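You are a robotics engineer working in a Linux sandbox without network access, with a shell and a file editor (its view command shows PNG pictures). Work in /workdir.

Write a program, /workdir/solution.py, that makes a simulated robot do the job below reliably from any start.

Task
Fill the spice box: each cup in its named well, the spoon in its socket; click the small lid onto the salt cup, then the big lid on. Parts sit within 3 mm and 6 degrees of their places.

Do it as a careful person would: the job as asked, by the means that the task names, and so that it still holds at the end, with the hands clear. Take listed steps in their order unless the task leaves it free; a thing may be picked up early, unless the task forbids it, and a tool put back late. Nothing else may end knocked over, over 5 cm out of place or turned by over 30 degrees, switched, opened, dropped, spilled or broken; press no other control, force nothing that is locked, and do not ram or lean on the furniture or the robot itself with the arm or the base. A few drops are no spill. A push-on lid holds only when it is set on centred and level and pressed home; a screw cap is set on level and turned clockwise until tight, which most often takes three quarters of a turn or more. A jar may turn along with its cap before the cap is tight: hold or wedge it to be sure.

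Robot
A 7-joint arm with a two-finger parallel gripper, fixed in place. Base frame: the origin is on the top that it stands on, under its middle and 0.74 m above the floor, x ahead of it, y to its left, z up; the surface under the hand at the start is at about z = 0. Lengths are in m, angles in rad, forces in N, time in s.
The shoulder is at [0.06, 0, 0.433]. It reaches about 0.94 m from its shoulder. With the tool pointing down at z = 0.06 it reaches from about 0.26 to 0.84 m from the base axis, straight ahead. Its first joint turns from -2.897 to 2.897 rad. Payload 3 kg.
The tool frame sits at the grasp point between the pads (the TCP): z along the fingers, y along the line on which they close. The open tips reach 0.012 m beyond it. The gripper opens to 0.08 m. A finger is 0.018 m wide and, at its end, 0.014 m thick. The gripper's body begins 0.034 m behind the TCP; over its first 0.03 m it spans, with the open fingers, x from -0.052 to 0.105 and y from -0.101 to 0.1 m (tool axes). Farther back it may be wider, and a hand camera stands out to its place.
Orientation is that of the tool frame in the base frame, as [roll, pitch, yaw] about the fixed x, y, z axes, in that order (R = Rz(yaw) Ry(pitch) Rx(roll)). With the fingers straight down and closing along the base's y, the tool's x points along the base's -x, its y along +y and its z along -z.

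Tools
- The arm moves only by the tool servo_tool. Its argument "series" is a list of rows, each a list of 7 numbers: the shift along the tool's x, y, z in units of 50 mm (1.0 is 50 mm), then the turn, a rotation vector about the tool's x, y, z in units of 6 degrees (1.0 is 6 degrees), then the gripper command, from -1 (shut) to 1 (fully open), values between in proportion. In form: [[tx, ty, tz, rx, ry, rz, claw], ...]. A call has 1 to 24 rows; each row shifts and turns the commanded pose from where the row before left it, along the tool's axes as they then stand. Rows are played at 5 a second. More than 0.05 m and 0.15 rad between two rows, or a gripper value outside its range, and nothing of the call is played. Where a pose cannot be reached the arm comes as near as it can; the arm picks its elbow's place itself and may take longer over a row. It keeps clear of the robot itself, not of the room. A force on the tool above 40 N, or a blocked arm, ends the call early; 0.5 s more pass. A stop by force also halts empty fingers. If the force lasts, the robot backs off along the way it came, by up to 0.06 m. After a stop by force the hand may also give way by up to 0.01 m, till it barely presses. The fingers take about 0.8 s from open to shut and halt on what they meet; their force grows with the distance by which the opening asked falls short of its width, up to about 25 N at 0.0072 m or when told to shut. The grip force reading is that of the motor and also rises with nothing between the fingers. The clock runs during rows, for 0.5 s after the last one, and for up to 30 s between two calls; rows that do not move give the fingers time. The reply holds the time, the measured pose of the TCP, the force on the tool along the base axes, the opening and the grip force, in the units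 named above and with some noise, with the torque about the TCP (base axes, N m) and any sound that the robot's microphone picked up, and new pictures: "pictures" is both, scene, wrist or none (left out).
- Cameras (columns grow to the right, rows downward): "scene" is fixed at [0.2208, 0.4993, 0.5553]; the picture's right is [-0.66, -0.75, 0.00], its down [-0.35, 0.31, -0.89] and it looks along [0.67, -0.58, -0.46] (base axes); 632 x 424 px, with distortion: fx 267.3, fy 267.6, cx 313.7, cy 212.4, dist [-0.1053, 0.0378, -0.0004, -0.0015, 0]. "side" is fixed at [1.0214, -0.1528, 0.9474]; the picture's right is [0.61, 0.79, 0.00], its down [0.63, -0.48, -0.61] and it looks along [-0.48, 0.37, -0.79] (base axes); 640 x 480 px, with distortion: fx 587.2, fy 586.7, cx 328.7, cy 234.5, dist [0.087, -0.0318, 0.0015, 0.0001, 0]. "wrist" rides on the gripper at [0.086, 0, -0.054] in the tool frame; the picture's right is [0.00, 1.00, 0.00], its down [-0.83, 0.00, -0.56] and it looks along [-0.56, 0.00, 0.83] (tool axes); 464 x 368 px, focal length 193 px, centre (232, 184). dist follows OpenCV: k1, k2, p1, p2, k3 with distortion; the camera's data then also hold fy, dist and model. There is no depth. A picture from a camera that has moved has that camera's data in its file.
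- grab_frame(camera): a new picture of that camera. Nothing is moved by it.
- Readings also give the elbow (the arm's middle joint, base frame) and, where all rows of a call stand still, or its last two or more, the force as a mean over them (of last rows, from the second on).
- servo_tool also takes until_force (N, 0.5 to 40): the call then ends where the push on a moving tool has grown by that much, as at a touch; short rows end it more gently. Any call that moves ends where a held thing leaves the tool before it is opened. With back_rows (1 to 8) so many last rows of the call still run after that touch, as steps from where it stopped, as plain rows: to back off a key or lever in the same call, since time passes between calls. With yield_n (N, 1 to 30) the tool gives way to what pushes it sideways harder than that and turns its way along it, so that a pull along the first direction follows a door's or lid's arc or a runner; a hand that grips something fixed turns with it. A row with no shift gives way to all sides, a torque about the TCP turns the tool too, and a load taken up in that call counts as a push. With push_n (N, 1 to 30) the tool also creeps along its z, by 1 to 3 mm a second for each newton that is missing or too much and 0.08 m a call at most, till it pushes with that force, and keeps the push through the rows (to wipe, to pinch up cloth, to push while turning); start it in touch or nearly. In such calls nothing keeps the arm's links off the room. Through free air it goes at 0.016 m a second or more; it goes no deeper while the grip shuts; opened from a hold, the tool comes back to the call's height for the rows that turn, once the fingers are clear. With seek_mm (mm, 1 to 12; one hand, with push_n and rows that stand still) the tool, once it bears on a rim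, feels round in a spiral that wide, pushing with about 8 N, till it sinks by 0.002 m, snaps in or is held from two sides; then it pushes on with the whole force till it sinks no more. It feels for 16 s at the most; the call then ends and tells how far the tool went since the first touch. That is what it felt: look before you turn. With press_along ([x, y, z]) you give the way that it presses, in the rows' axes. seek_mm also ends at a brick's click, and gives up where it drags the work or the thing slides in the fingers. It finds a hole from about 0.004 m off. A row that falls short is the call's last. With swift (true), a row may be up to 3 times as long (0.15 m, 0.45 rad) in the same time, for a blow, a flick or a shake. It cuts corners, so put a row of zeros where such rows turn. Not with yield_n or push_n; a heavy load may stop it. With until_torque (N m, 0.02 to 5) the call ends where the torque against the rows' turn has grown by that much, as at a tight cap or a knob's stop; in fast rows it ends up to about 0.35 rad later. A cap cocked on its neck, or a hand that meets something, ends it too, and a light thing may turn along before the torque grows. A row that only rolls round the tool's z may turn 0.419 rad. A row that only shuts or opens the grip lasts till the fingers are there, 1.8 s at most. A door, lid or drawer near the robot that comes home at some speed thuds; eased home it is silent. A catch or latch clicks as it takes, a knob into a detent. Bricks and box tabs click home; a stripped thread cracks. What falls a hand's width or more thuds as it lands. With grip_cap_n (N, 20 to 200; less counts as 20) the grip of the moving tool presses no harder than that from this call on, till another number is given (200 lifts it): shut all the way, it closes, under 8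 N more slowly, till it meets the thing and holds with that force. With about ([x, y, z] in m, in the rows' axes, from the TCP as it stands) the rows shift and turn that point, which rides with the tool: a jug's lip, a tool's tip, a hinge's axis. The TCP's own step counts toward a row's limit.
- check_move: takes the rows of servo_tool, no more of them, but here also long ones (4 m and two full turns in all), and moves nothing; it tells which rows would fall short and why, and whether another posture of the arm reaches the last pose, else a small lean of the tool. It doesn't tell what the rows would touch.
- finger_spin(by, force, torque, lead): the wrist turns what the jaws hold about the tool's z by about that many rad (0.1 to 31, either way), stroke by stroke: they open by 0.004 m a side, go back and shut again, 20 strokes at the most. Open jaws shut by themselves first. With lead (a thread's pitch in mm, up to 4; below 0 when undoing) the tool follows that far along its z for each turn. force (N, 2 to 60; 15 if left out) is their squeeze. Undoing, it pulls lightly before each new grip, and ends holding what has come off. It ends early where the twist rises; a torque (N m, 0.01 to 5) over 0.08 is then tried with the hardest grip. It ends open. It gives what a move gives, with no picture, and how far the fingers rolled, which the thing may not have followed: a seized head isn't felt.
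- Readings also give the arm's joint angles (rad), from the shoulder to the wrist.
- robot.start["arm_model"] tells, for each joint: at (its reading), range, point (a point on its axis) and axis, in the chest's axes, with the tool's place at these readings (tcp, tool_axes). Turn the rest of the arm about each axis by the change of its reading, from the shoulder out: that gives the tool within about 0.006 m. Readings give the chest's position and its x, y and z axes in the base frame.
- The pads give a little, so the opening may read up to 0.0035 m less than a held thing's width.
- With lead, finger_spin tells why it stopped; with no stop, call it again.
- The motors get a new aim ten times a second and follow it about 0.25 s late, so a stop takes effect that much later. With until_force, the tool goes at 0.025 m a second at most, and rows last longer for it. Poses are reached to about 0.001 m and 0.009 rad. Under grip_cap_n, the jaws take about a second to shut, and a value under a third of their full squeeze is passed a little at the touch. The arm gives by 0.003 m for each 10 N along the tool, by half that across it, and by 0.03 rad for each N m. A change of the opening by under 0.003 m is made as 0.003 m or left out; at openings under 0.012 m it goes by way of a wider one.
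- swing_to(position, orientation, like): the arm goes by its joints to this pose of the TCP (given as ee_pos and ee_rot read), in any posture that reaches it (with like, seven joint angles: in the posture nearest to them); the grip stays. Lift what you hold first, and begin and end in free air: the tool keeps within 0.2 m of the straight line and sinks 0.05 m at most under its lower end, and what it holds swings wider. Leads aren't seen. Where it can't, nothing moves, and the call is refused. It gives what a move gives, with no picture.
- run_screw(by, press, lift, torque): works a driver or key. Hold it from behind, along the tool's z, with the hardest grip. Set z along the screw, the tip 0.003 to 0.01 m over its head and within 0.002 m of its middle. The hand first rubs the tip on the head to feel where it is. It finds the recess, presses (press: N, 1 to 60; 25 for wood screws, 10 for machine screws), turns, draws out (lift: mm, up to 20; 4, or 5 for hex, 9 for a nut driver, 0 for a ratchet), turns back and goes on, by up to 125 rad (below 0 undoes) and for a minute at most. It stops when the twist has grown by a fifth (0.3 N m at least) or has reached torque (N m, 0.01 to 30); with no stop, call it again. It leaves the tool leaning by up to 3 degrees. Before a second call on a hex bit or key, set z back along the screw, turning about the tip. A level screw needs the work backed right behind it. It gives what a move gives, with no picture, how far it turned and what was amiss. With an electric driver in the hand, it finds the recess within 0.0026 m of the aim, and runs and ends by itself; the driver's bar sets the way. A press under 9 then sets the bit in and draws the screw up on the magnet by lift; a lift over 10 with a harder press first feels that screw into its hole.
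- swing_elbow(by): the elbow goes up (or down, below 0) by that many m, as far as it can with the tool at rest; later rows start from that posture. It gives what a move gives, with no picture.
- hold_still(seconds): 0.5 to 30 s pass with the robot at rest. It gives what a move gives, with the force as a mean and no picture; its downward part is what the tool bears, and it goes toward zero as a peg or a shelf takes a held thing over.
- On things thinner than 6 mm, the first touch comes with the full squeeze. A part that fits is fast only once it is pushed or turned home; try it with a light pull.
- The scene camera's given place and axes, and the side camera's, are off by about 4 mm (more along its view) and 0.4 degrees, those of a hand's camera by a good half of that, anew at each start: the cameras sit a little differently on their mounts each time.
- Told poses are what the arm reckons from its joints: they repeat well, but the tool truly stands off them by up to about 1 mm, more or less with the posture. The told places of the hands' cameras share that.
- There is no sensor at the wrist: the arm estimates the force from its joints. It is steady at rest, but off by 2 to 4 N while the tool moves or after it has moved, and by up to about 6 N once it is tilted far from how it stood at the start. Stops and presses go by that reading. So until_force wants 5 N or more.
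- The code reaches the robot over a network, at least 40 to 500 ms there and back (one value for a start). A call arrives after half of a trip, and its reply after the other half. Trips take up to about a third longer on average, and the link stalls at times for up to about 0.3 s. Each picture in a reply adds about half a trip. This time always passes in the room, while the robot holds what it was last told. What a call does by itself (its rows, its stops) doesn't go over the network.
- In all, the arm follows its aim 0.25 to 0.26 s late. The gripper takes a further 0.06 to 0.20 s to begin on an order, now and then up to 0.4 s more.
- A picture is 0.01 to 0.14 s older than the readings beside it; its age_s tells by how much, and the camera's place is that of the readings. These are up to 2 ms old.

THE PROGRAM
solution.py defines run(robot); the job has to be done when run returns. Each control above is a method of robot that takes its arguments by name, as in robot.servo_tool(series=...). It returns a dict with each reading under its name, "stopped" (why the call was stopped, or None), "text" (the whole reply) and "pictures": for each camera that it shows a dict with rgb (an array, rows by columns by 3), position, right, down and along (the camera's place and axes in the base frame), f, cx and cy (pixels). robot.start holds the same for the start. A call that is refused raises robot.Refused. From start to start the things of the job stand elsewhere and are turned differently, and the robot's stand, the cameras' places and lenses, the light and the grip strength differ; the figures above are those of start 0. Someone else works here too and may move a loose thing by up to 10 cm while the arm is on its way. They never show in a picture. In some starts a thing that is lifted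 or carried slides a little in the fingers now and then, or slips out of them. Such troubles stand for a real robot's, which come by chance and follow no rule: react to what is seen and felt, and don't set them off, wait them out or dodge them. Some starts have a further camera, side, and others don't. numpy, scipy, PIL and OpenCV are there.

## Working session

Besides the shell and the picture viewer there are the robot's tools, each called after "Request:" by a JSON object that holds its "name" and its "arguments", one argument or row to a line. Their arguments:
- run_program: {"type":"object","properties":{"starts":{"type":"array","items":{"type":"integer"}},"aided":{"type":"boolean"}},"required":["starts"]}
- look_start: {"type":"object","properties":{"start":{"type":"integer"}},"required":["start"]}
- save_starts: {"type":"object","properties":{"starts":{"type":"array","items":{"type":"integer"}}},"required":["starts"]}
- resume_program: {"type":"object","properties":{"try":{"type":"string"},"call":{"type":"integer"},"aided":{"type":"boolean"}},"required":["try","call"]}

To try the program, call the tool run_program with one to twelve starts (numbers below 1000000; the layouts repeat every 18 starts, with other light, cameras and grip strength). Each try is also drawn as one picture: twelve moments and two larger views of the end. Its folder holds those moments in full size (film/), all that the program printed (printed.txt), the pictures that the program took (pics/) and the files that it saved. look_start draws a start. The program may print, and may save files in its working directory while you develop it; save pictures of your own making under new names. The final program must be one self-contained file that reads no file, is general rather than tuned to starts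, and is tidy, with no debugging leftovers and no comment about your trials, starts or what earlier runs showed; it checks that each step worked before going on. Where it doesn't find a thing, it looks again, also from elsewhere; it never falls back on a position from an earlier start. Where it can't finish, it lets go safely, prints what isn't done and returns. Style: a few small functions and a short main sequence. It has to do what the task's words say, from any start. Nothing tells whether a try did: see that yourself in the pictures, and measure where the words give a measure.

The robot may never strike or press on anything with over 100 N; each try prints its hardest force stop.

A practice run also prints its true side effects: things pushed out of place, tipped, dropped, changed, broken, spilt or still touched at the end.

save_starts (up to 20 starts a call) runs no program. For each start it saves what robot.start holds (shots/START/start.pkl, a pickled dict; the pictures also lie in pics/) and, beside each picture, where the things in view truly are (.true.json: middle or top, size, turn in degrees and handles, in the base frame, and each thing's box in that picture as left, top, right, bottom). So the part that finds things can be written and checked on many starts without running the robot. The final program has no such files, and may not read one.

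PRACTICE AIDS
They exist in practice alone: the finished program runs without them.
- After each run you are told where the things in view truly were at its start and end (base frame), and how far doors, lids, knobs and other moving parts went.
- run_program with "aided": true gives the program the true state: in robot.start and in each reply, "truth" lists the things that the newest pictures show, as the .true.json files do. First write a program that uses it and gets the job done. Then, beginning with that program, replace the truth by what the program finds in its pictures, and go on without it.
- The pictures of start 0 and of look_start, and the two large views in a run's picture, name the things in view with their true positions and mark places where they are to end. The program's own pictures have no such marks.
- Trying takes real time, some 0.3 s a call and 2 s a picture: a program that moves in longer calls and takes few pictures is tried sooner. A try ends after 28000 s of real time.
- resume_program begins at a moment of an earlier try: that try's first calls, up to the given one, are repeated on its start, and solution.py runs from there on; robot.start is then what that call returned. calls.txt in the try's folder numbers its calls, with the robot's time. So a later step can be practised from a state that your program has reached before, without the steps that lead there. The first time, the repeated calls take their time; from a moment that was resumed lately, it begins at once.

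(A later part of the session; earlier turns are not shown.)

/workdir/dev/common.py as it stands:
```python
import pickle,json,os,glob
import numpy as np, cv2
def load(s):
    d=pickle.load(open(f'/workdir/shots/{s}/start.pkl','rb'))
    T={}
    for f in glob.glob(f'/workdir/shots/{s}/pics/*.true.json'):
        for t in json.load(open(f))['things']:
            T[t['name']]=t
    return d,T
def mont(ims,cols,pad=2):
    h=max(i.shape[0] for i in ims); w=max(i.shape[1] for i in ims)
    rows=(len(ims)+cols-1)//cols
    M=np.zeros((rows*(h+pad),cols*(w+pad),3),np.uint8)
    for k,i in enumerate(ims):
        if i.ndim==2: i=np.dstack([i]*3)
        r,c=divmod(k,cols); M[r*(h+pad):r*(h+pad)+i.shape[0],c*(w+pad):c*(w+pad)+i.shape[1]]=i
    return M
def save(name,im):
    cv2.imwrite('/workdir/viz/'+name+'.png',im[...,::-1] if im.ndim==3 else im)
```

View /workdir/viz/side0.png

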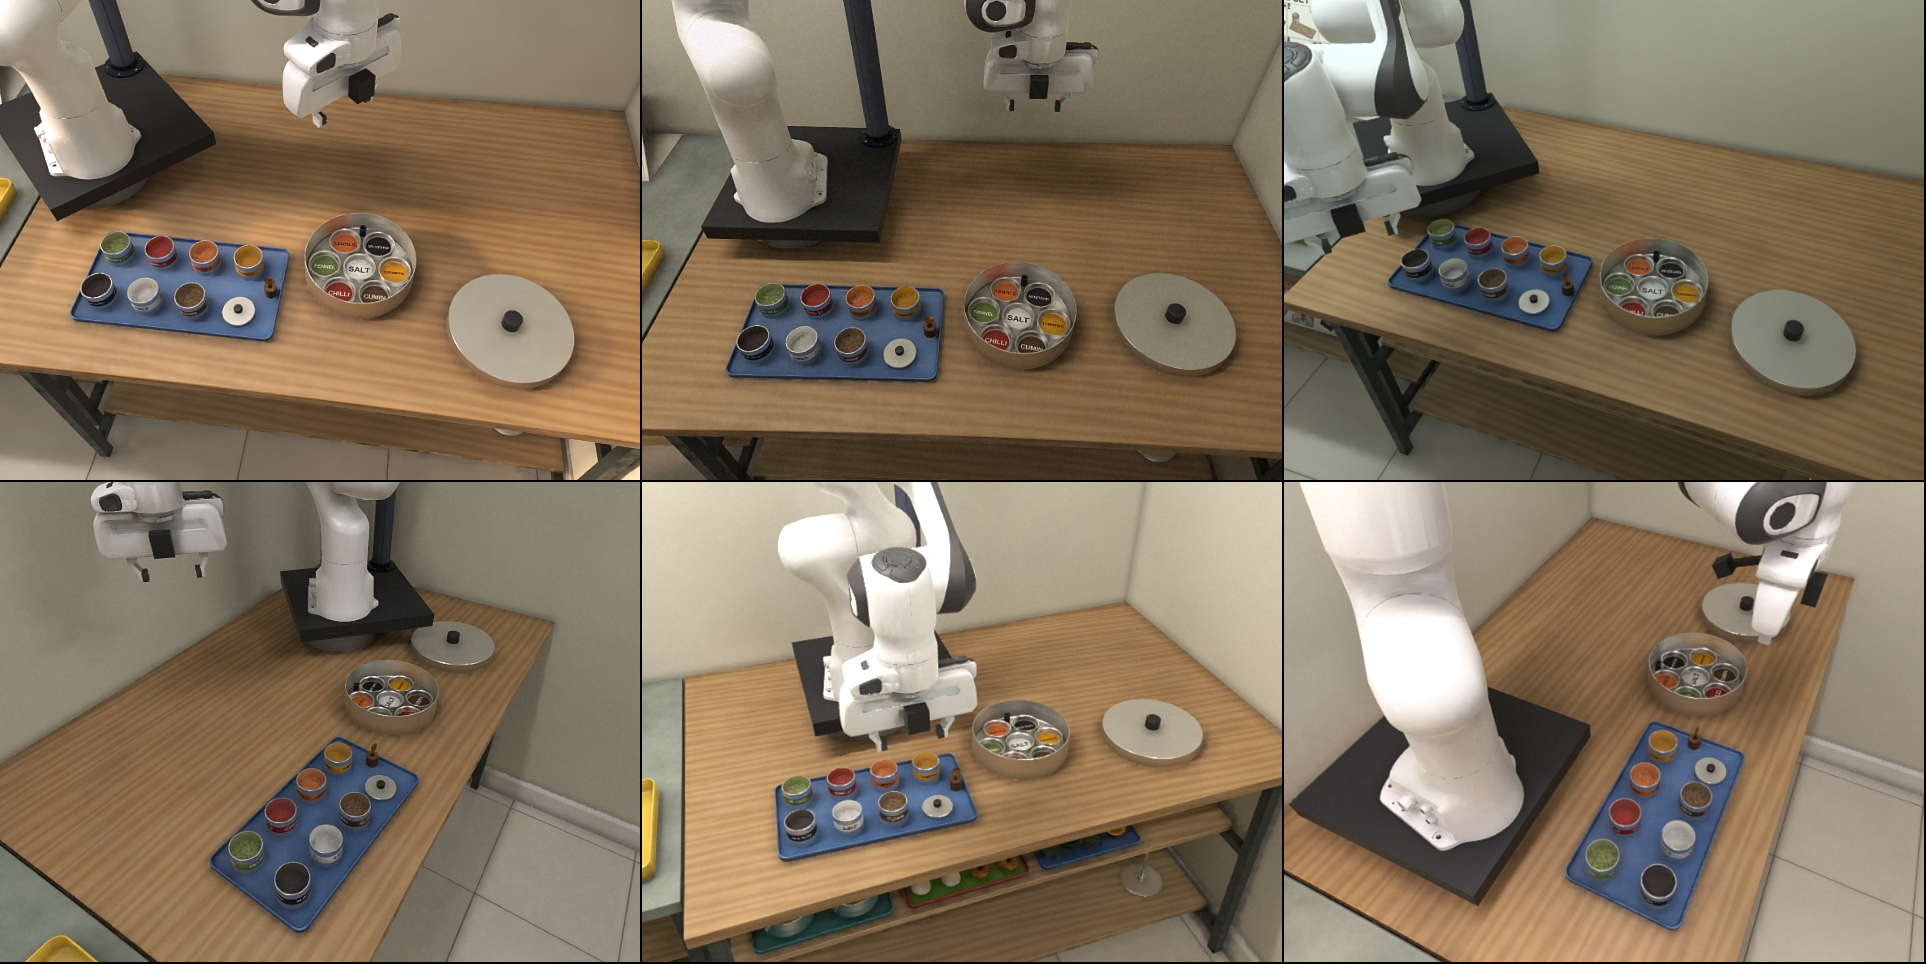

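View /workdir/viz/side1.png

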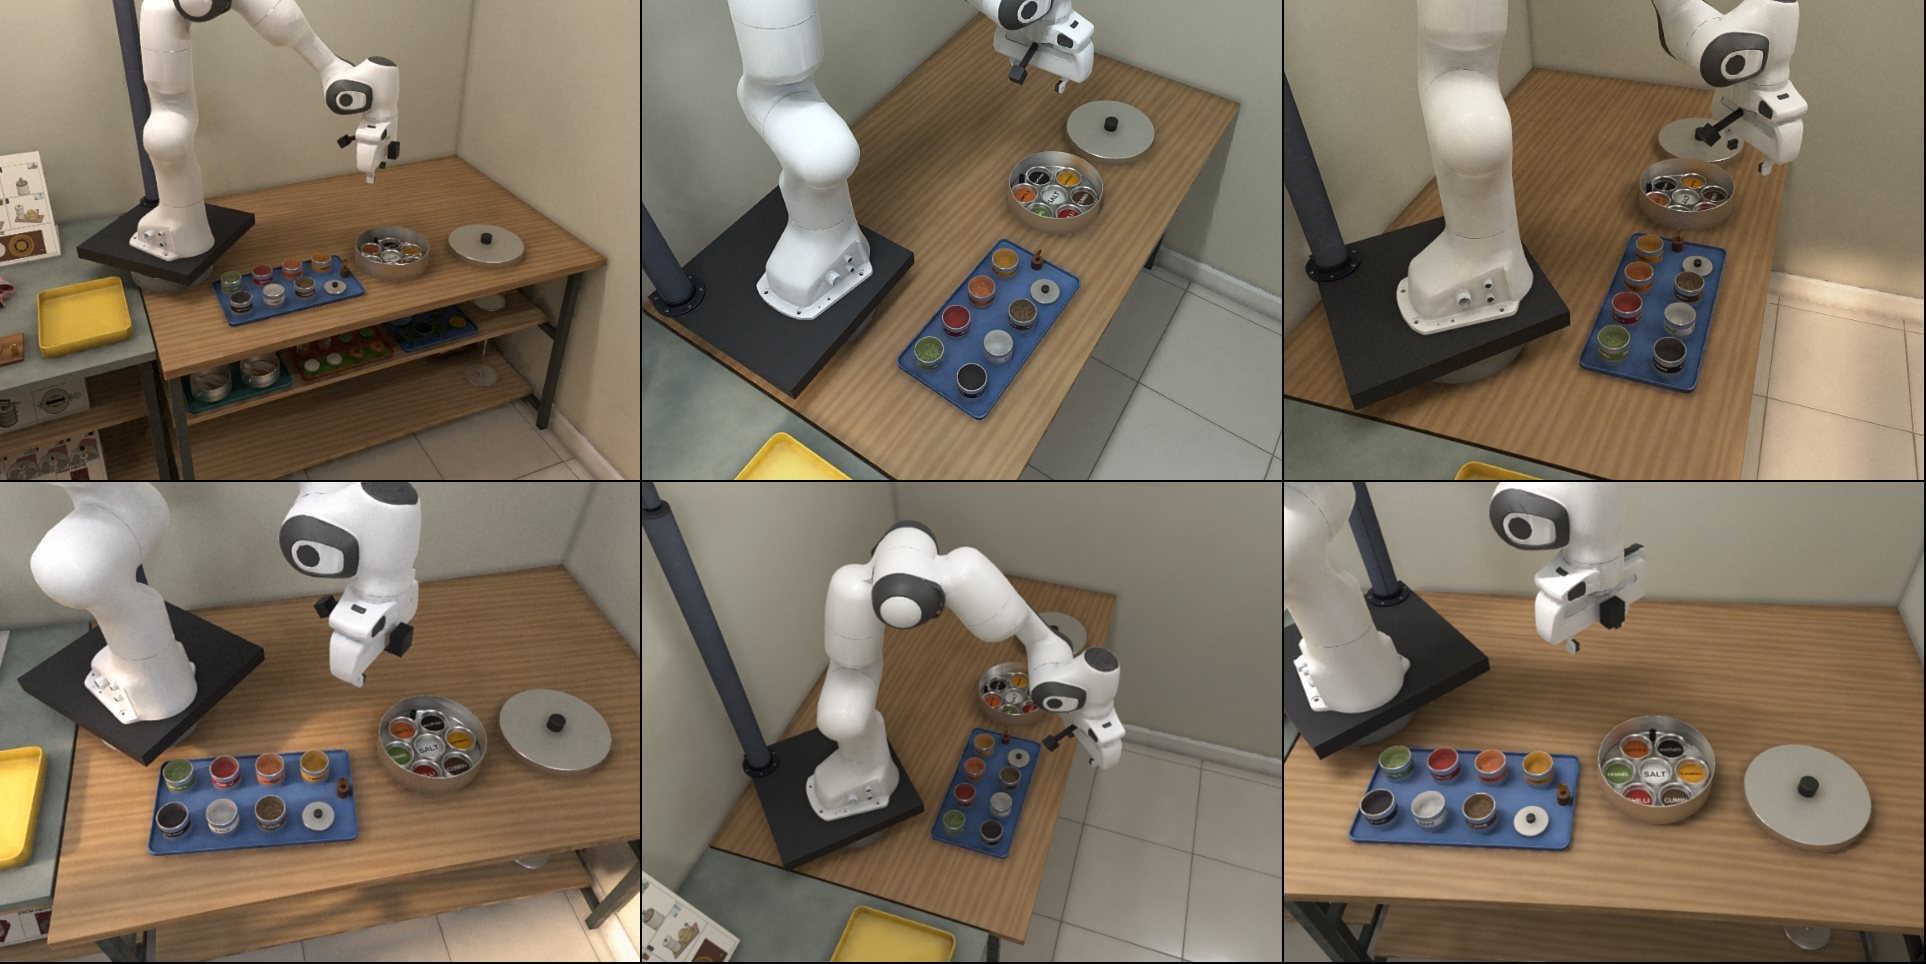

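View /workdir/viz/side2.png

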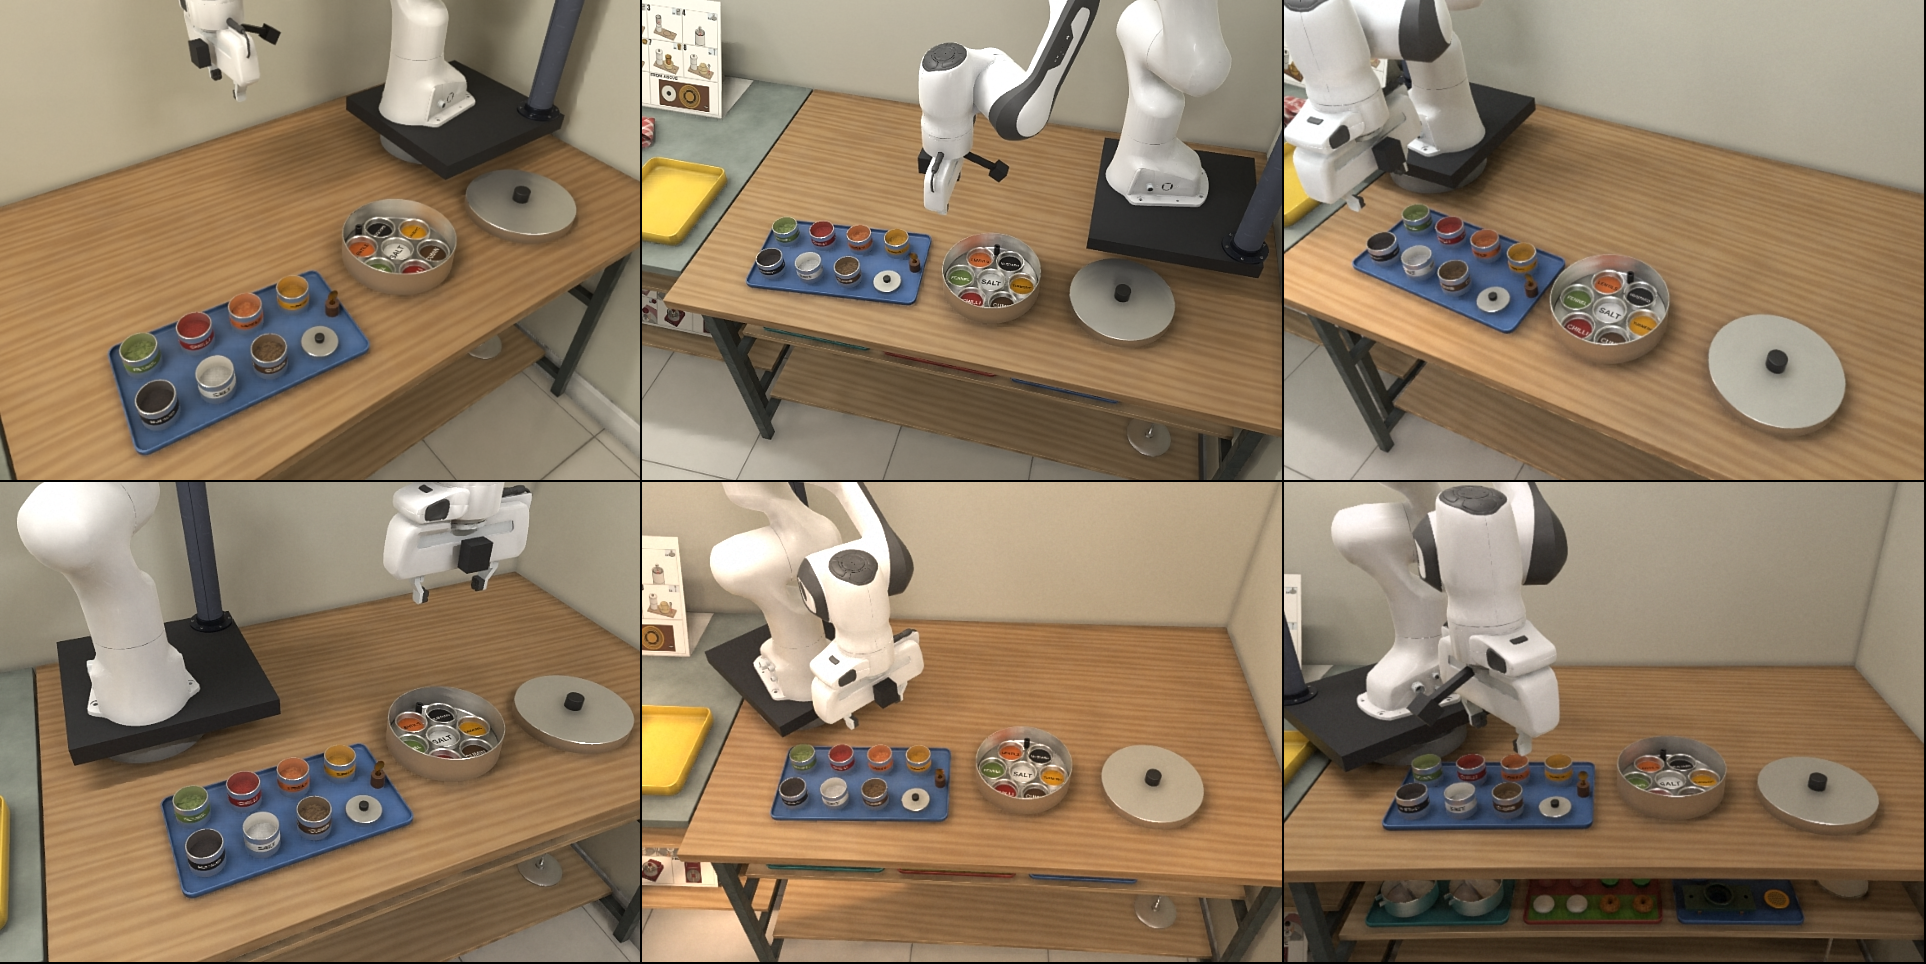

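View /workdir/viz/scene0.png

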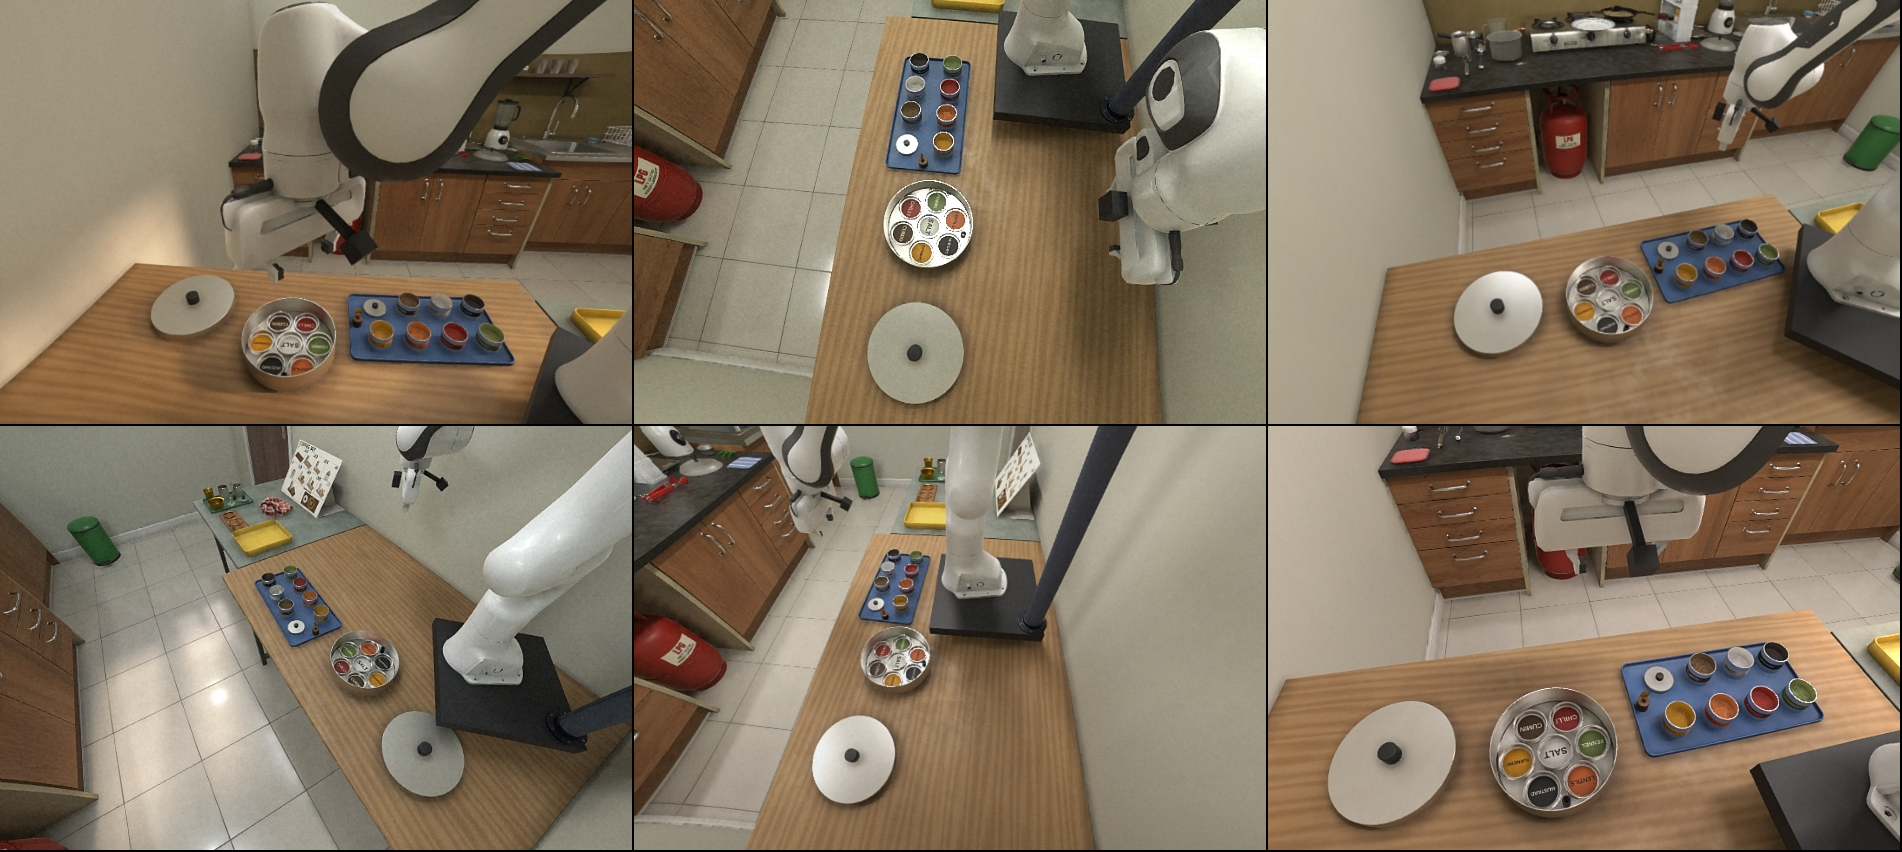

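View /workdir/viz/wrist.png

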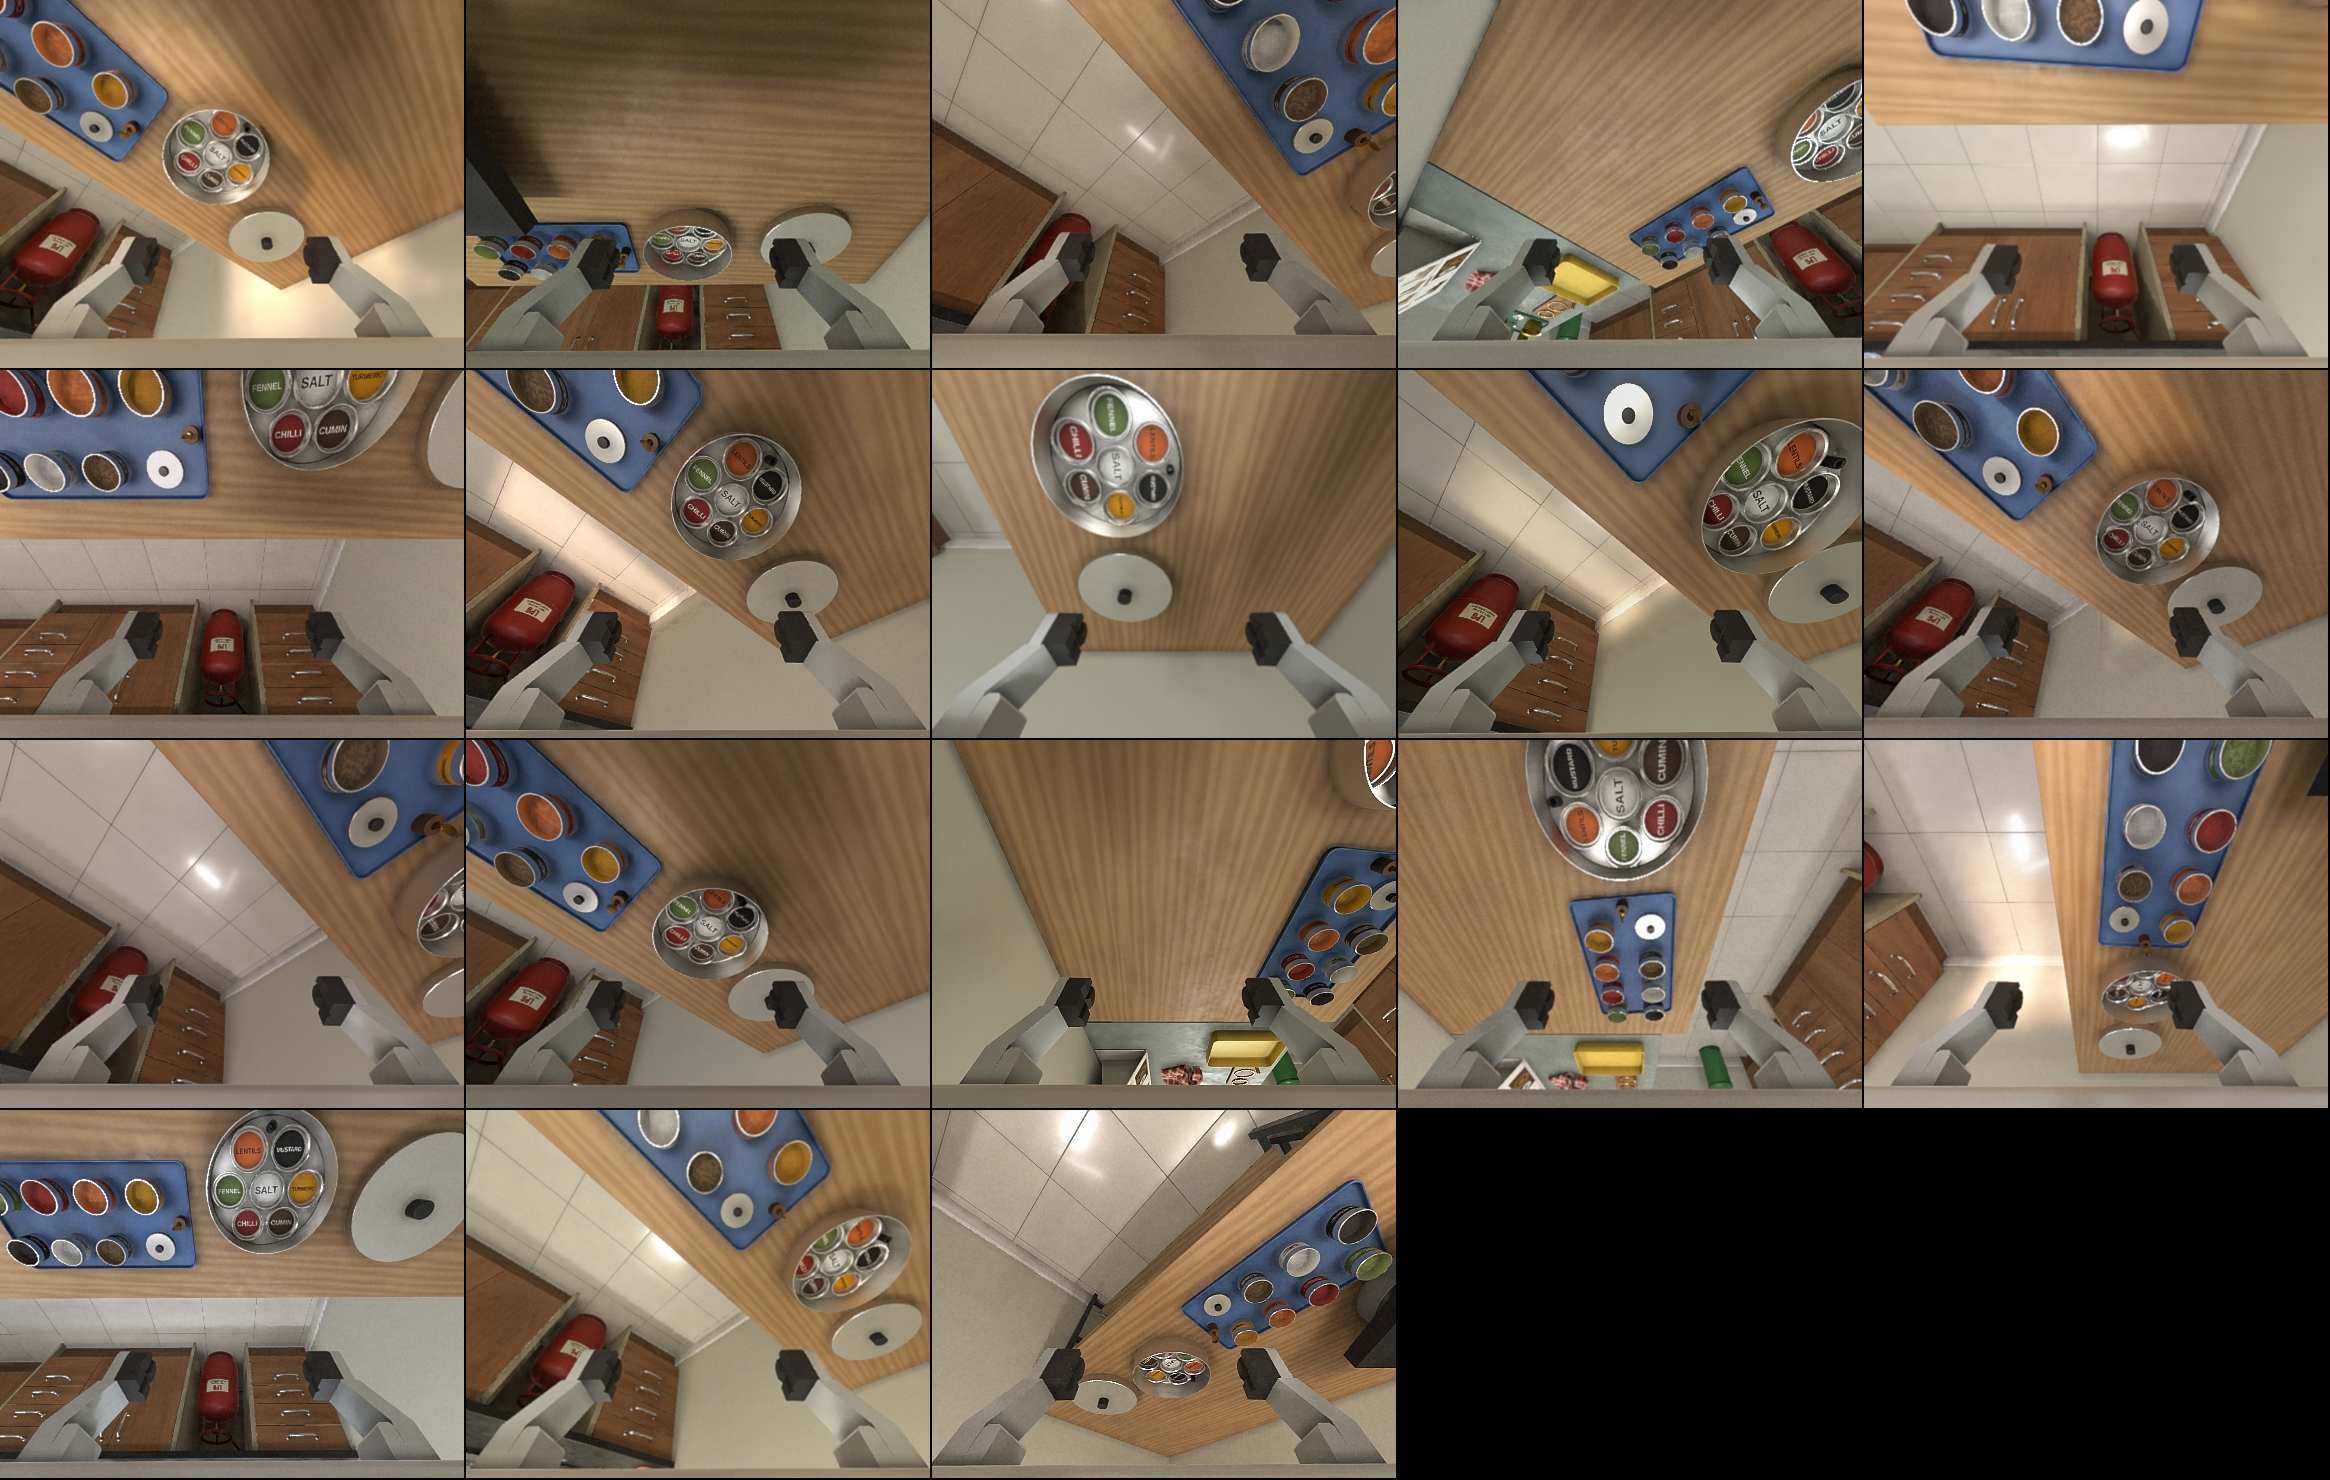

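Request:
{"name": "save_starts", "arguments": {
  "starts": [18,19,20,21,22,23,24,25,26,27,28,29,30,31,32,33,34,35,1000,54321]
}}

```text
shots/18: start.pkl, pics/000_scene.true.json, pics/000_wrist.true.json, pics/000_side.true.json
shots/19: start.pkl, pics/000_scene.true.json, pics/000_wrist.true.json, pics/000_side.true.json
shots/20: start.pkl, pics/000_scene.true.json, pics/000_wrist.true.json, pics/000_side.true.json
shots/21: start.pkl, pics/000_scene.true.json, pics/000_wrist.true.json, pics/000_side.true.json
shots/22: start.pkl, pics/000_scene.true.json, pics/000_wrist.true.json, pics/000_side.true.json
shots/23: start.pkl, pics/000_scene.true.json, pics/000_wrist.true.json, pics/000_side.true.json
shots/24: start.pkl, pics/000_scene.true.json, pics/000_wrist.true.json, pics/000_side.true.json
shots/25: start.pkl, pics/000_scene.true.json, pics/000_wrist.true.json, pics/000_side.true.json
shots/26: start.pkl, pics/000_scene.true.json, pics/000_wrist.true.json, pics/000_side.true.json
shots/27: start.pkl, pics/000_scene.true.json, pics/000_wrist.true.json, pics/000_side.true.json
shots/28: start.pkl, pics/000_scene.true.json, pics/000_wrist.true.json, pics/000_side.true.json
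shots/29: start.pkl, pics/000_scene.true.json, pics/000_wrist.true.json, pics/000_side.true.json
shots/30: start.pkl, pics/000_scene.true.json, pics/000_wrist.true.json, pics/000_side.true.json
shots/31: start.pkl, pics/000_scene.true.json, pics/000_wrist.true.json, pics/000_side.true.json
shots/32: start.pkl, pics/000_scene.true.json, pics/000_wrist.true.json, pics/000_side.true.json
shots/33: start.pkl, pics/000_scene.true.json, pics/000_wrist.true.json, pics/000_side.true.json
shots/34: start.pkl, pics/000_scene.true.json, pics/000_wrist.true.json, pics/000_side.true.json
shots/35: start.pkl, pics/000_scene.true.json, pics/000_wrist.true.json, pics/000_side.true.json
shots/1000: start.pkl, pics/000_scene.true.json, pics/000_wrist.true.json, pics/000_side.true.json
shots/54321: start.pkl, pics/000_scene.true.json, pics/000_wrist.true.json, pics/000_side.true.json
```

```bash
cd /workdir/dev; python3 -c "
from common import *
for s in list(range(36))+[1000,54321]:
    d,T=load(s)
    r=lambda n: np.hypot(T[n]['centre'][0]-0.06,T[n]['centre'][1]) if n in T else np.nan
    rs=[r(n) for n in T if 'cup' in n]
    print(s,s%18,list(d['pictures']),T['spice box']['centre'][:2],T['spice box']['yaw'],'box %.3f lid %.3f cups %.3f..%.3f'%(r('spice box'),r('big lid'),min(rs),max(rs)),len(T),d['ee_pos'], d['pictures']['scene']['position'].round(2))
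"
```

```text
0 0 ['scene', 'wrist', 'side'] [0.553, 0.28] 46.0 box 0.567 lid 0.856 cups 0.193..0.380 11 [0.4564, 0.3103, 0.3319] [0.22 0.5  0.56]
1 1 ['scene', 'wrist', 'side'] [0.28, 0.496] 80.0 box 0.543 lid 0.813 cups 0.209..0.360 11 [-0.0357, 0.5183, 0.28] [0.22 0.65 0.71]
2 2 ['scene', 'wrist', 'side'] [0.531, 0.302] 56.0 box 0.560 lid 0.828 cups 0.149..0.360 12 [0.4257, -0.1612, 0.2631] [0.4  0.65 0.72]
3 3 ['scene', 'wrist', 'side'] [0.35, 0.04] 140.0 box 0.293 lid 0.291 cups 0.477..0.745 11 [0.3089, -0.3734, 0.3422] [0.4  0.5  0.71]
4 4 ['scene', 'wrist', 'side'] [0.244, 0.29] 87.0 box 0.343 lid 0.629 cups 0.209..0.351 12 [0.4853, -0.0025, 0.2913] [0.05 0.65 0.71]
5 5 ['scene', 'wrist', 'side'] [0.254, 0.505] 95.0 box 0.541 lid 0.813 cups 0.209..0.360 12 [0.3885, 0.3917, 0.2991] [0.05 0.5  0.55]
6 6 ['scene', 'wrist', 'side'] [0.548, 0.282] 50.0 box 0.564 lid 0.850 cups 0.149..0.360 12 [0.514, 0.2221, 0.3036] [ 0.22 -0.65  0.72]
7 7 ['scene', 'wrist', 'side'] [0.505, -0.258] -1.0 box 0.514 lid 0.760 cups 0.263..0.381 11 [0.5274, -0.1804, 0.2947] [ 0.4  -0.5   0.55]
8 8 ['scene', 'wrist', 'side'] [0.563, 0.141] 41.0 box 0.522 lid 0.744 cups 0.225..0.356 12 [0.5431, -0.058, 0.244] [0.4  0.5  0.71]
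9 9 ['scene', 'wrist', 'side'] [0.541, 0.244] 51.0 box 0.539 lid 0.790 cups 0.157..0.331 12 [0.4556, 0.1385, 0.289] [0.22 0.5  0.56]
10 10 ['scene', 'wrist', 'side'] [0.557, 0.141] 46.0 box 0.517 lid 0.798 cups 0.225..0.356 12 [0.5047, -0.2427, 0.2468] [ 0.05 -0.65  0.72]
11 11 ['scene', 'wrist', 'side'] [0.523, 0.313] 49.0 box 0.559 lid 0.825 cups 0.149..0.360 12 [0.3871, 0.2919, 0.2712] [ 0.22 -0.65  0.72]
12 12 ['scene', 'wrist', 'side'] [0.316, 0.278] -159.0 box 0.378 lid 0.312 cups 0.559..0.825 11 [0.4842, -0.0254, 0.2744] [0.4  0.5  0.55]
13 13 ['scene', 'wrist', 'side'] [0.334, 0.306] -176.0 box 0.411 lid 0.293 cups 0.564..0.835 12 [0.4156, 0.3191, 0.2716] [0.22 0.65 0.56]
14 14 ['scene', 'wrist', 'side'] [0.558, -0.258] -3.0 box 0.561 lid 0.834 cups 0.210..0.374 12 [0.2309, -0.3734, 0.2812] [ 0.4  -0.65  0.55]
15 15 ['scene', 'wrist', 'side'] [0.26, 0.492] 91.0 box 0.531 lid 0.794 cups 0.209..0.360 12 [0.3066, 0.427, 0.3491] [0.05 0.5  0.55]
16 16 ['scene', 'wrist', 'side'] [0.544, 0.225] 38.0 box 0.534 lid 0.803 cups 0.179..0.327 12 [0.448, -0.0678, 0.3368] [0.22 0.5  0.56]
17 17 ['scene', 'wrist', 'side'] [0.257, -0.519] -40.0 box 0.555 lid 0.819 cups 0.212..0.366 12 [-0.135, -0.5421, 0.3014] [ 0.4  -0.5   0.71]
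18 0 ['scene', 'wrist', 'side'] [0.553, 0.28] 46.0 box 0.567 lid 0.856 cups 0.193..0.380 12 [0.4844, 0.2425, 0.3363] [ 0.05 -0.5   0.72]
19 1 ['scene', 'wrist', 'side'] [0.28, 0.496] 81.0 box 0.543 lid 0.813 cups 0.209..0.360 12 [0.371, 0.4173, 0.2678] [0.05 0.65 0.71]
20 2 ['scene', 'wrist', 'side'] [0.531, 0.302] 56.0 box 0.560 lid 0.828 cups 0.149..0.360 11 [0.2357, 0.4134, 0.3483] [0.4  0.5  0.71]
21 3 ['scene', 'wrist', 'side'] [0.35, 0.039] 139.0 box 0.293 lid 0.291 cups 0.476..0.745 11 [0.4576, 0.3229, 0.3327] [ 0.4  -0.5   0.55]
22 4 ['scene', 'wrist', 'side'] [0.244, 0.29] 87.0 box 0.343 lid 0.629 cups 0.209..0.351 12 [0.4738, 0.0416, 0.2962] [0.4  0.5  0.71]
23 5 ['scene', 'wrist', 'side'] [0.254, 0.505] 95.0 box 0.541 lid 0.813 cups 0.209..0.360 12 [0.4538, 0.3277, 0.3226] [0.22 0.65 0.71]
24 6 ['scene', 'wrist', 'side'] [0.548, 0.282] 50.0 box 0.564 lid 0.850 cups 0.149..0.360 12 [0.3995, 0.2738, 0.2655] [ 0.4  -0.5   0.72]
25 7 ['scene', 'wrist', 'side'] [0.505, -0.258] -1.0 box 0.514 lid 0.760 cups 0.263..0.381 12 [0.0849, -0.451, 0.2587] [ 0.4  -0.65  0.72]
26 8 ['scene', 'wrist', 'side'] [0.563, 0.141] 41.0 box 0.522 lid 0.744 cups 0.225..0.356 12 [0.4242, 0.2613, 0.2504] [ 0.05 -0.65  0.72]
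27 9 ['scene', 'wrist', 'side'] [0.541, 0.244] 51.0 box 0.539 lid 0.790 cups 0.157..0.331 12 [0.4367, -0.212, 0.3447] [0.4  0.5  0.56]
28 10 ['scene', 'wrist', 'side'] [0.557, 0.141] 46.0 box 0.517 lid 0.798 cups 0.225..0.356 12 [0.4776, -0.1802, 0.3469] [ 0.05 -0.5   0.72]
29 11 ['scene', 'wrist', 'side'] [0.523, 0.313] 49.0 box 0.559 lid 0.825 cups 0.149..0.360 12 [0.4842, -0.0366, 0.3459] [0.22 0.5  0.56]
30 12 ['scene', 'wrist', 'side'] [0.316, 0.278] -159.0 box 0.378 lid 0.312 cups 0.559..0.825 11 [0.5533, -0.0852, 0.2413] [0.22 0.65 0.56]
31 13 ['scene', 'wrist', 'side'] [0.334, 0.306] -176.0 box 0.411 lid 0.293 cups 0.564..0.835 12 [0.5541, 0.0802, 0.2599] [0.22 0.65 0.55]
32 14 ['scene', 'wrist', 'side'] [0.558, -0.258] -3.0 box 0.561 lid 0.834 cups 0.210..0.374 11 [0.4835, -0.0376, 0.3287] [ 0.22 -0.65  0.71]
33 15 ['scene', 'wrist', 'side'] [0.26, 0.492] 91.0 box 0.531 lid 0.794 cups 0.209..0.360 12 [0.4784, 0.0804, 0.2817] [0.4  0.5  0.71]
34 16 ['scene', 'wrist', 'side'] [0.544, 0.225] 38.0 box 0.534 lid 0.803 cups 0.179..0.327 12 [0.4809, 0.0645, 0.3309] [0.22 0.5  0.71]
35 17 ['scene', 'wrist', 'side'] [0.257, -0.519] -40.0 box 0.555 lid 0.819 cups 0.212..0.366 12 [-0.0996, -0.5284, 0.2465] [ 0.22 -0.65  0.55]
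1000 10 ['scene', 'wrist', 'side'] [0.557, 0.14] 46.0 box 0.516 lid 0.797 cups 0.225..0.356 11 [0.4226, 0.3671, 0.3382] [ 0.22 -0.5   0.72]
54321 15 ['scene', 'wrist', 'side'] [0.26, 0.492] 91.0 box 0.531 lid 0.794 cups 0.209..0.360 11 [-0.0453, 0.5082, 0.2469] [0.4  0.65 0.71]
```

```bash
cd /workdir/dev; cat > xlib.py <<'E'
import pickle
import numpy as np, cv2
from scipy.spatial.transform import Rotation as Rot
np.set_printoptions(precision=4,suppress=True,linewidth=200)
def tool_rot(heading,tilt=0.0):
    """tool x points to heading+pi (camera side), fingers lean by tilt towards heading"""
    R0=np.array([[-1.,0,0],[0,1,0],[0,0,-1]])
    return Rot.from_euler('z',heading).as_matrix()@Rot.from_euler('y',-tilt).as_matrix()@R0
class X:
    def __init__(s,robot):
        s.r=robot; s.last=robot.start; s.g=1.0; s.log=[]; s.truth={}
        s.take(robot.start)
    def take(s,rep,tag=''):
        s.last=rep; s.p=np.array(rep['ee_pos']); s.R=Rot.from_euler('xyz',rep['ee_rot']).as_matrix()
        for t in rep.get('truth',[]) if isinstance(rep.get('truth',[]),list) else rep['truth']['things']: s.truth[t['name']]=t
        if rep.get('pictures'):
            s.log.append(dict(tag=tag,**{k:v for k,v in rep.items()}))
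        return rep
    def rows(s,p,R,step=0.045,turn=0.14,g=None):
        g=s.g if g is None else g
        rv=Rot.from_matrix(s.R.T@R).as_rotvec()
        n=max(1,int(np.ceil(max(np.linalg.norm(p-s.p)/step,np.linalg.norm(rv)/turn))))
        out=[];Rc=s.R
        for i in range(n):
            out.append([*(Rc.T@(p-s.p)/n/0.05),*(rv/n/np.radians(6)),g])
            Rc=Rc@Rot.from_rotvec(rv/n).as_matrix()
        return [[float(v) for v in r] for r in out]
    def go(s,p,R=None,step=0.045,g=None,pics=None,tag='',**kw):
        p=np.array(p,float); R=s.R if R is None else R
        if g is not None: s.g=g
        while True:
            rows=s.rows(p,R,step)
            more=len(rows)>24
            a=dict(series=rows[:24],**kw)
            if pics and not more: a['pictures']=pics
            rep=s.take(s.r.servo_tool(**a),tag)
            if not more or rep['stopped']: break
        print(tag,'t',rep['t'],'err mm',(s.p-p)*1000,'rot',np.degrees(Rot.from_matrix(s.R@R.T).as_rotvec()).round(2),'F',rep['ft_force'],'gap',rep['finger_gap'],rep['grip_force'],'q',rep['joint angles'],rep['stopped'])
        return rep
    def grip(s,g,n=1,pics=None,tag='',**kw):
        s.g=g
        a=dict(series=[[0,0,0,0,0,0,g]]*n,**kw)
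        if pics: a['pictures']=pics
        rep=s.take(s.r.servo_tool(**a),tag)
        print(tag,'t',rep['t'],'grip',g,'p',s.p,'F',rep['ft_force'],'gap',rep['finger_gap'],rep['grip_force'],rep['stopped'])
        return rep
    def look(s,target,dist,heading,tilt=0,tag=''):
        R=tool_rot(heading,tilt)
        al=R@np.array([-0.5624,0,0.8268])
        p=np.array(target)-al*dist-R@np.array([0.086,0,-0.054])
        return s.go(p,R,pics='wrist',tag=tag)
    def dump(s):
        pickle.dump(s.log,open('log.pkl','wb'))
E
cat > x1.py <<'E'
def run(robot):
    x=X(robot)
    print(type(robot.start['truth']), dir(robot))
    T=x.truth
    b=np.array(T['spice box']['centre']); b[2]=0.01
    h=np.arctan2(b[1],b[0]-0.06)
    try:
        r=x.look(b,0.30,h,np.radians(-34),'box top')
        print(r['text']); print(list(r.keys()))
        r=x.grip(1,3,tag='still')
        x.look(b,0.22,h,np.radians(-34),'box top near')
        x.look(b,0.24,h,0,'box obl')
        x.look(b,0.24,h+1.0,0,'box obl2')
        sp=np.array(T['spice spoon']['centre'])
        x.go(x.p+[0,0,0.05])
        for hh in (np.pi/2,0):
            x.look(sp,0.16,hh,0,'spoon')
        x.go(x.p+[0,0,0.05])
        sl=np.array(T['small lid']['centre'])
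        x.look(sl,0.15,0,0,'small lid')
        x.go(x.p+[0,0,0.05])
        c=np.array(T['salt cup']['centre'])
        x.look(c,0.165,0,0,'salt')
        x.go(x.p+[0,0,0.05])
        c=np.array(T['cumin cup']['centre'])
        x.look(c,0.165,0,0,'cumin')
        x.go(x.p+[0,0,0.1])
        x.grip(-1,1,pics='wrist',tag='shut')
        x.grip(0,1,pics='wrist',tag='half')
        x.grip(1,1,pics='wrist',tag='open')
        print(robot.check_move(series=[[0,0,20,0,0,0,1]]))
        r=robot.grab_frame(camera='side'); print({k:v for k,v in r.items() if k!='pictures'})
    finally:
        x.dump()
E
cat xlib.py x1.py > ../solution.py
```

```text
(no output)
```

Request:
{"name": "run_program", "arguments": {
  "starts": [5],
  "aided": true
}}

```text
start 5: the program ran to its end; ended at 29 s after 20 calls; force stops 0; side effects: none; picture: runs/003_start5/film.png
truly, at the start (base frame, m): spice box middle [0.254, 0.505, 0.027], turned 95.0 degrees; salt cup middle [0.363, 0.11, 0.026], turned 90.0 degrees; turmeric cup middle [0.267, 0.28, 0.026], turned 90.0 degrees; mustard cup middle [0.363, 0.025, 0.026], turned 90.0 degrees; lentils cup middle [0.267, 0.195, 0.026], turned 90.0 degrees; fennel cup middle [0.267, 0.025, 0.026], turned 90.0 degrees; chilli cup middle [0.267, 0.11, 0.026], turned 90.0 degrees; cumin cup middle [0.363, 0.195, 0.026], turned 90.0 degrees; spice spoon middle [0.315, 0.33, 0.032], turned 90.0 degrees; small lid middle [0.365, 0.28, 0.015], turned 90.0 degrees; big lid middle [0.285, 0.781, 0.024], turned 93.0 degrees; blue tray middle [0.315, 0.165, 0.014], turned 90.0 degrees
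truly, at the end (base frame, m): spice box middle [0.254, 0.505, 0.027], turned 95.0 degrees; salt cup middle [0.363, 0.11, 0.026], turned 90.0 degrees; turmeric cup middle [0.267, 0.28, 0.026], turned 90.0 degrees; mustard cup middle [0.363, 0.025, 0.026], turned 90.0 degrees; lentils cup middle [0.267, 0.195, 0.026], turned 90.0 degrees; fennel cup middle [0.267, 0.025, 0.026], turned 90.0 degrees; chilli cup middle [0.267, 0.11, 0.026], turned 90.0 degrees; cumin cup middle [0.363, 0.195, 0.026], turned 90.0 degrees; spice spoon middle [0.315, 0.33, 0.032], turned 90.0 degrees; small lid middle [0.365, 0.28, 0.015], turned 90.0 degrees; big lid middle [0.285, 0.781, 0.024], turned 93.0 degrees; blue tray middle [0.315, 0.165, 0.014], turned 90.0 degrees
90.0, 'tilt': 0, 'foot_top_z': [0.004, 0.048]}, {'name': 'cumin cup', 'centre': [0.363, 0.195, 0.026], 'size': [0.054, 0.054, 0.044], 'yaw': 90.0, 'tilt': 0, 'foot_top_z': [0.004, 0.048]}, {'name': 'spice spoon', 'centre': [0.315, 0.33, 0.032], 'size': [0.02, 0.006, 0.055], 'yaw': 90.0, 'tilt': 0, 'foot_top_z': [0.004, 0.059]}, {'name': 'small lid', 'centre': [0.365, 0.28, 0.015], 'size': [0.06, 0.06, 0.022], 'yaw': 90.0, 'tilt': 0, 'foot_top_z': [0.004, 0.026]}, {'name': 'big lid', 'centre': [0.285, 0.781, 0.024], 'size': [0.214, 0.214, 0.049], 'yaw': 93.0, 'tilt': 0, 'foot_top_z': [0.0, 0.049]}, {'name': 'blue tray', 'centre': [0.315, 0.165, 0.014], 'size': [0.37, 0.2, 0.028], 'yaw': 90.0, 'tilt': 0, 'foot_top_z': [0.0, 0.028]}], 'pictures': {}}
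{'stopped': None, 'text': 'taken', 'taken': '', 'truth': [{'name': 'spice box', 'centre': [0.254, 0.505, 0.027], 'size': [0.208, 0.208, 0.054], 'yaw': 95.0, 'tilt': 0, 'foot_top_z': [0.0, 0.054]}, {'name': 'salt cup', 'centre': [0.363, 0.11, 0.026], 'size': [0.054, 0.054, 0.044], 'yaw': 90.0, 'tilt': 0, 'foot_top_z': [0.004, 0.048]}, {'name': 'turmeric cup', 'centre': [0.267, 0.28, 0.026], 'size': [0.054, 0.054, 0.044], 'yaw': 90.0, 'tilt': 0, 'foot_top_z': [0.004, 0.048]}, {'name': 'mustard cup', 'centre': [0.363, 0.025, 0.026], 'size': [0.054, 0.054, 0.044], 'yaw': 90.0, 'tilt': 0, 'foot_top_z': [0.004, 0.048]}, {'name': 'lentils cup', 'centre': [0.267, 0.195, 0.026], 'size': [0.054, 0.054, 0.044], 'yaw': 90.0, 'tilt': 0, 'foot_top_z': [0.004, 0.048]}, {'name': 'fennel cup', 'centre': [0.267, 0.025, 0.026], 'size': [0.054, 0.054, 0.044], 'yaw': 90.0, 'tilt': 0, 'foot_top_z': [0.004, 0.048]}, {'name': 'chilli cup', 'centre': [0.267, 0.11, 0.026], 'size': [0.054, 0.054, 0.044], 'yaw': 90.0, 'tilt': 0, 'foot_top_z': [0.004, 0.048]}, {'name': 'cumin cup', 'centre': [0.363, 0.195, 0.026], 'size': [0.054, 0.054, 0.044], 'yaw': 90.0, 'tilt': 0, 'foot_top_z': [0.004, 0.048]}, {'name': 'spice spoon', 'centre': [0.315, 0.33, 0.032], 'size': [0.02, 0.006, 0.055], 'yaw': 90.0, 'tilt': 0, 'foot_top_z': [0.004, 0.059]}, {'name': 'small lid', 'centre': [0.365, 0.28, 0.015], 'size': [0.06, 0.06, 0.022], 'yaw': 90.0, 'tilt': 0, 'foot_top_z': [0.004, 0.026]}, {'name': 'big lid', 'centre': [0.285, 0.781, 0.024], 'size': [0.214, 0.214, 0.049], 'yaw': 93.0, 'tilt': 0, 'foot_top_z': [0.0, 0.049]}, {'name': 'blue tray', 'centre': [0.315, 0.165, 0.014], 'size': [0.37, 0.2, 0.028], 'yaw': 90.0, 'tilt': 0, 'foot_top_z': [0.0, 0.028]}]}
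```

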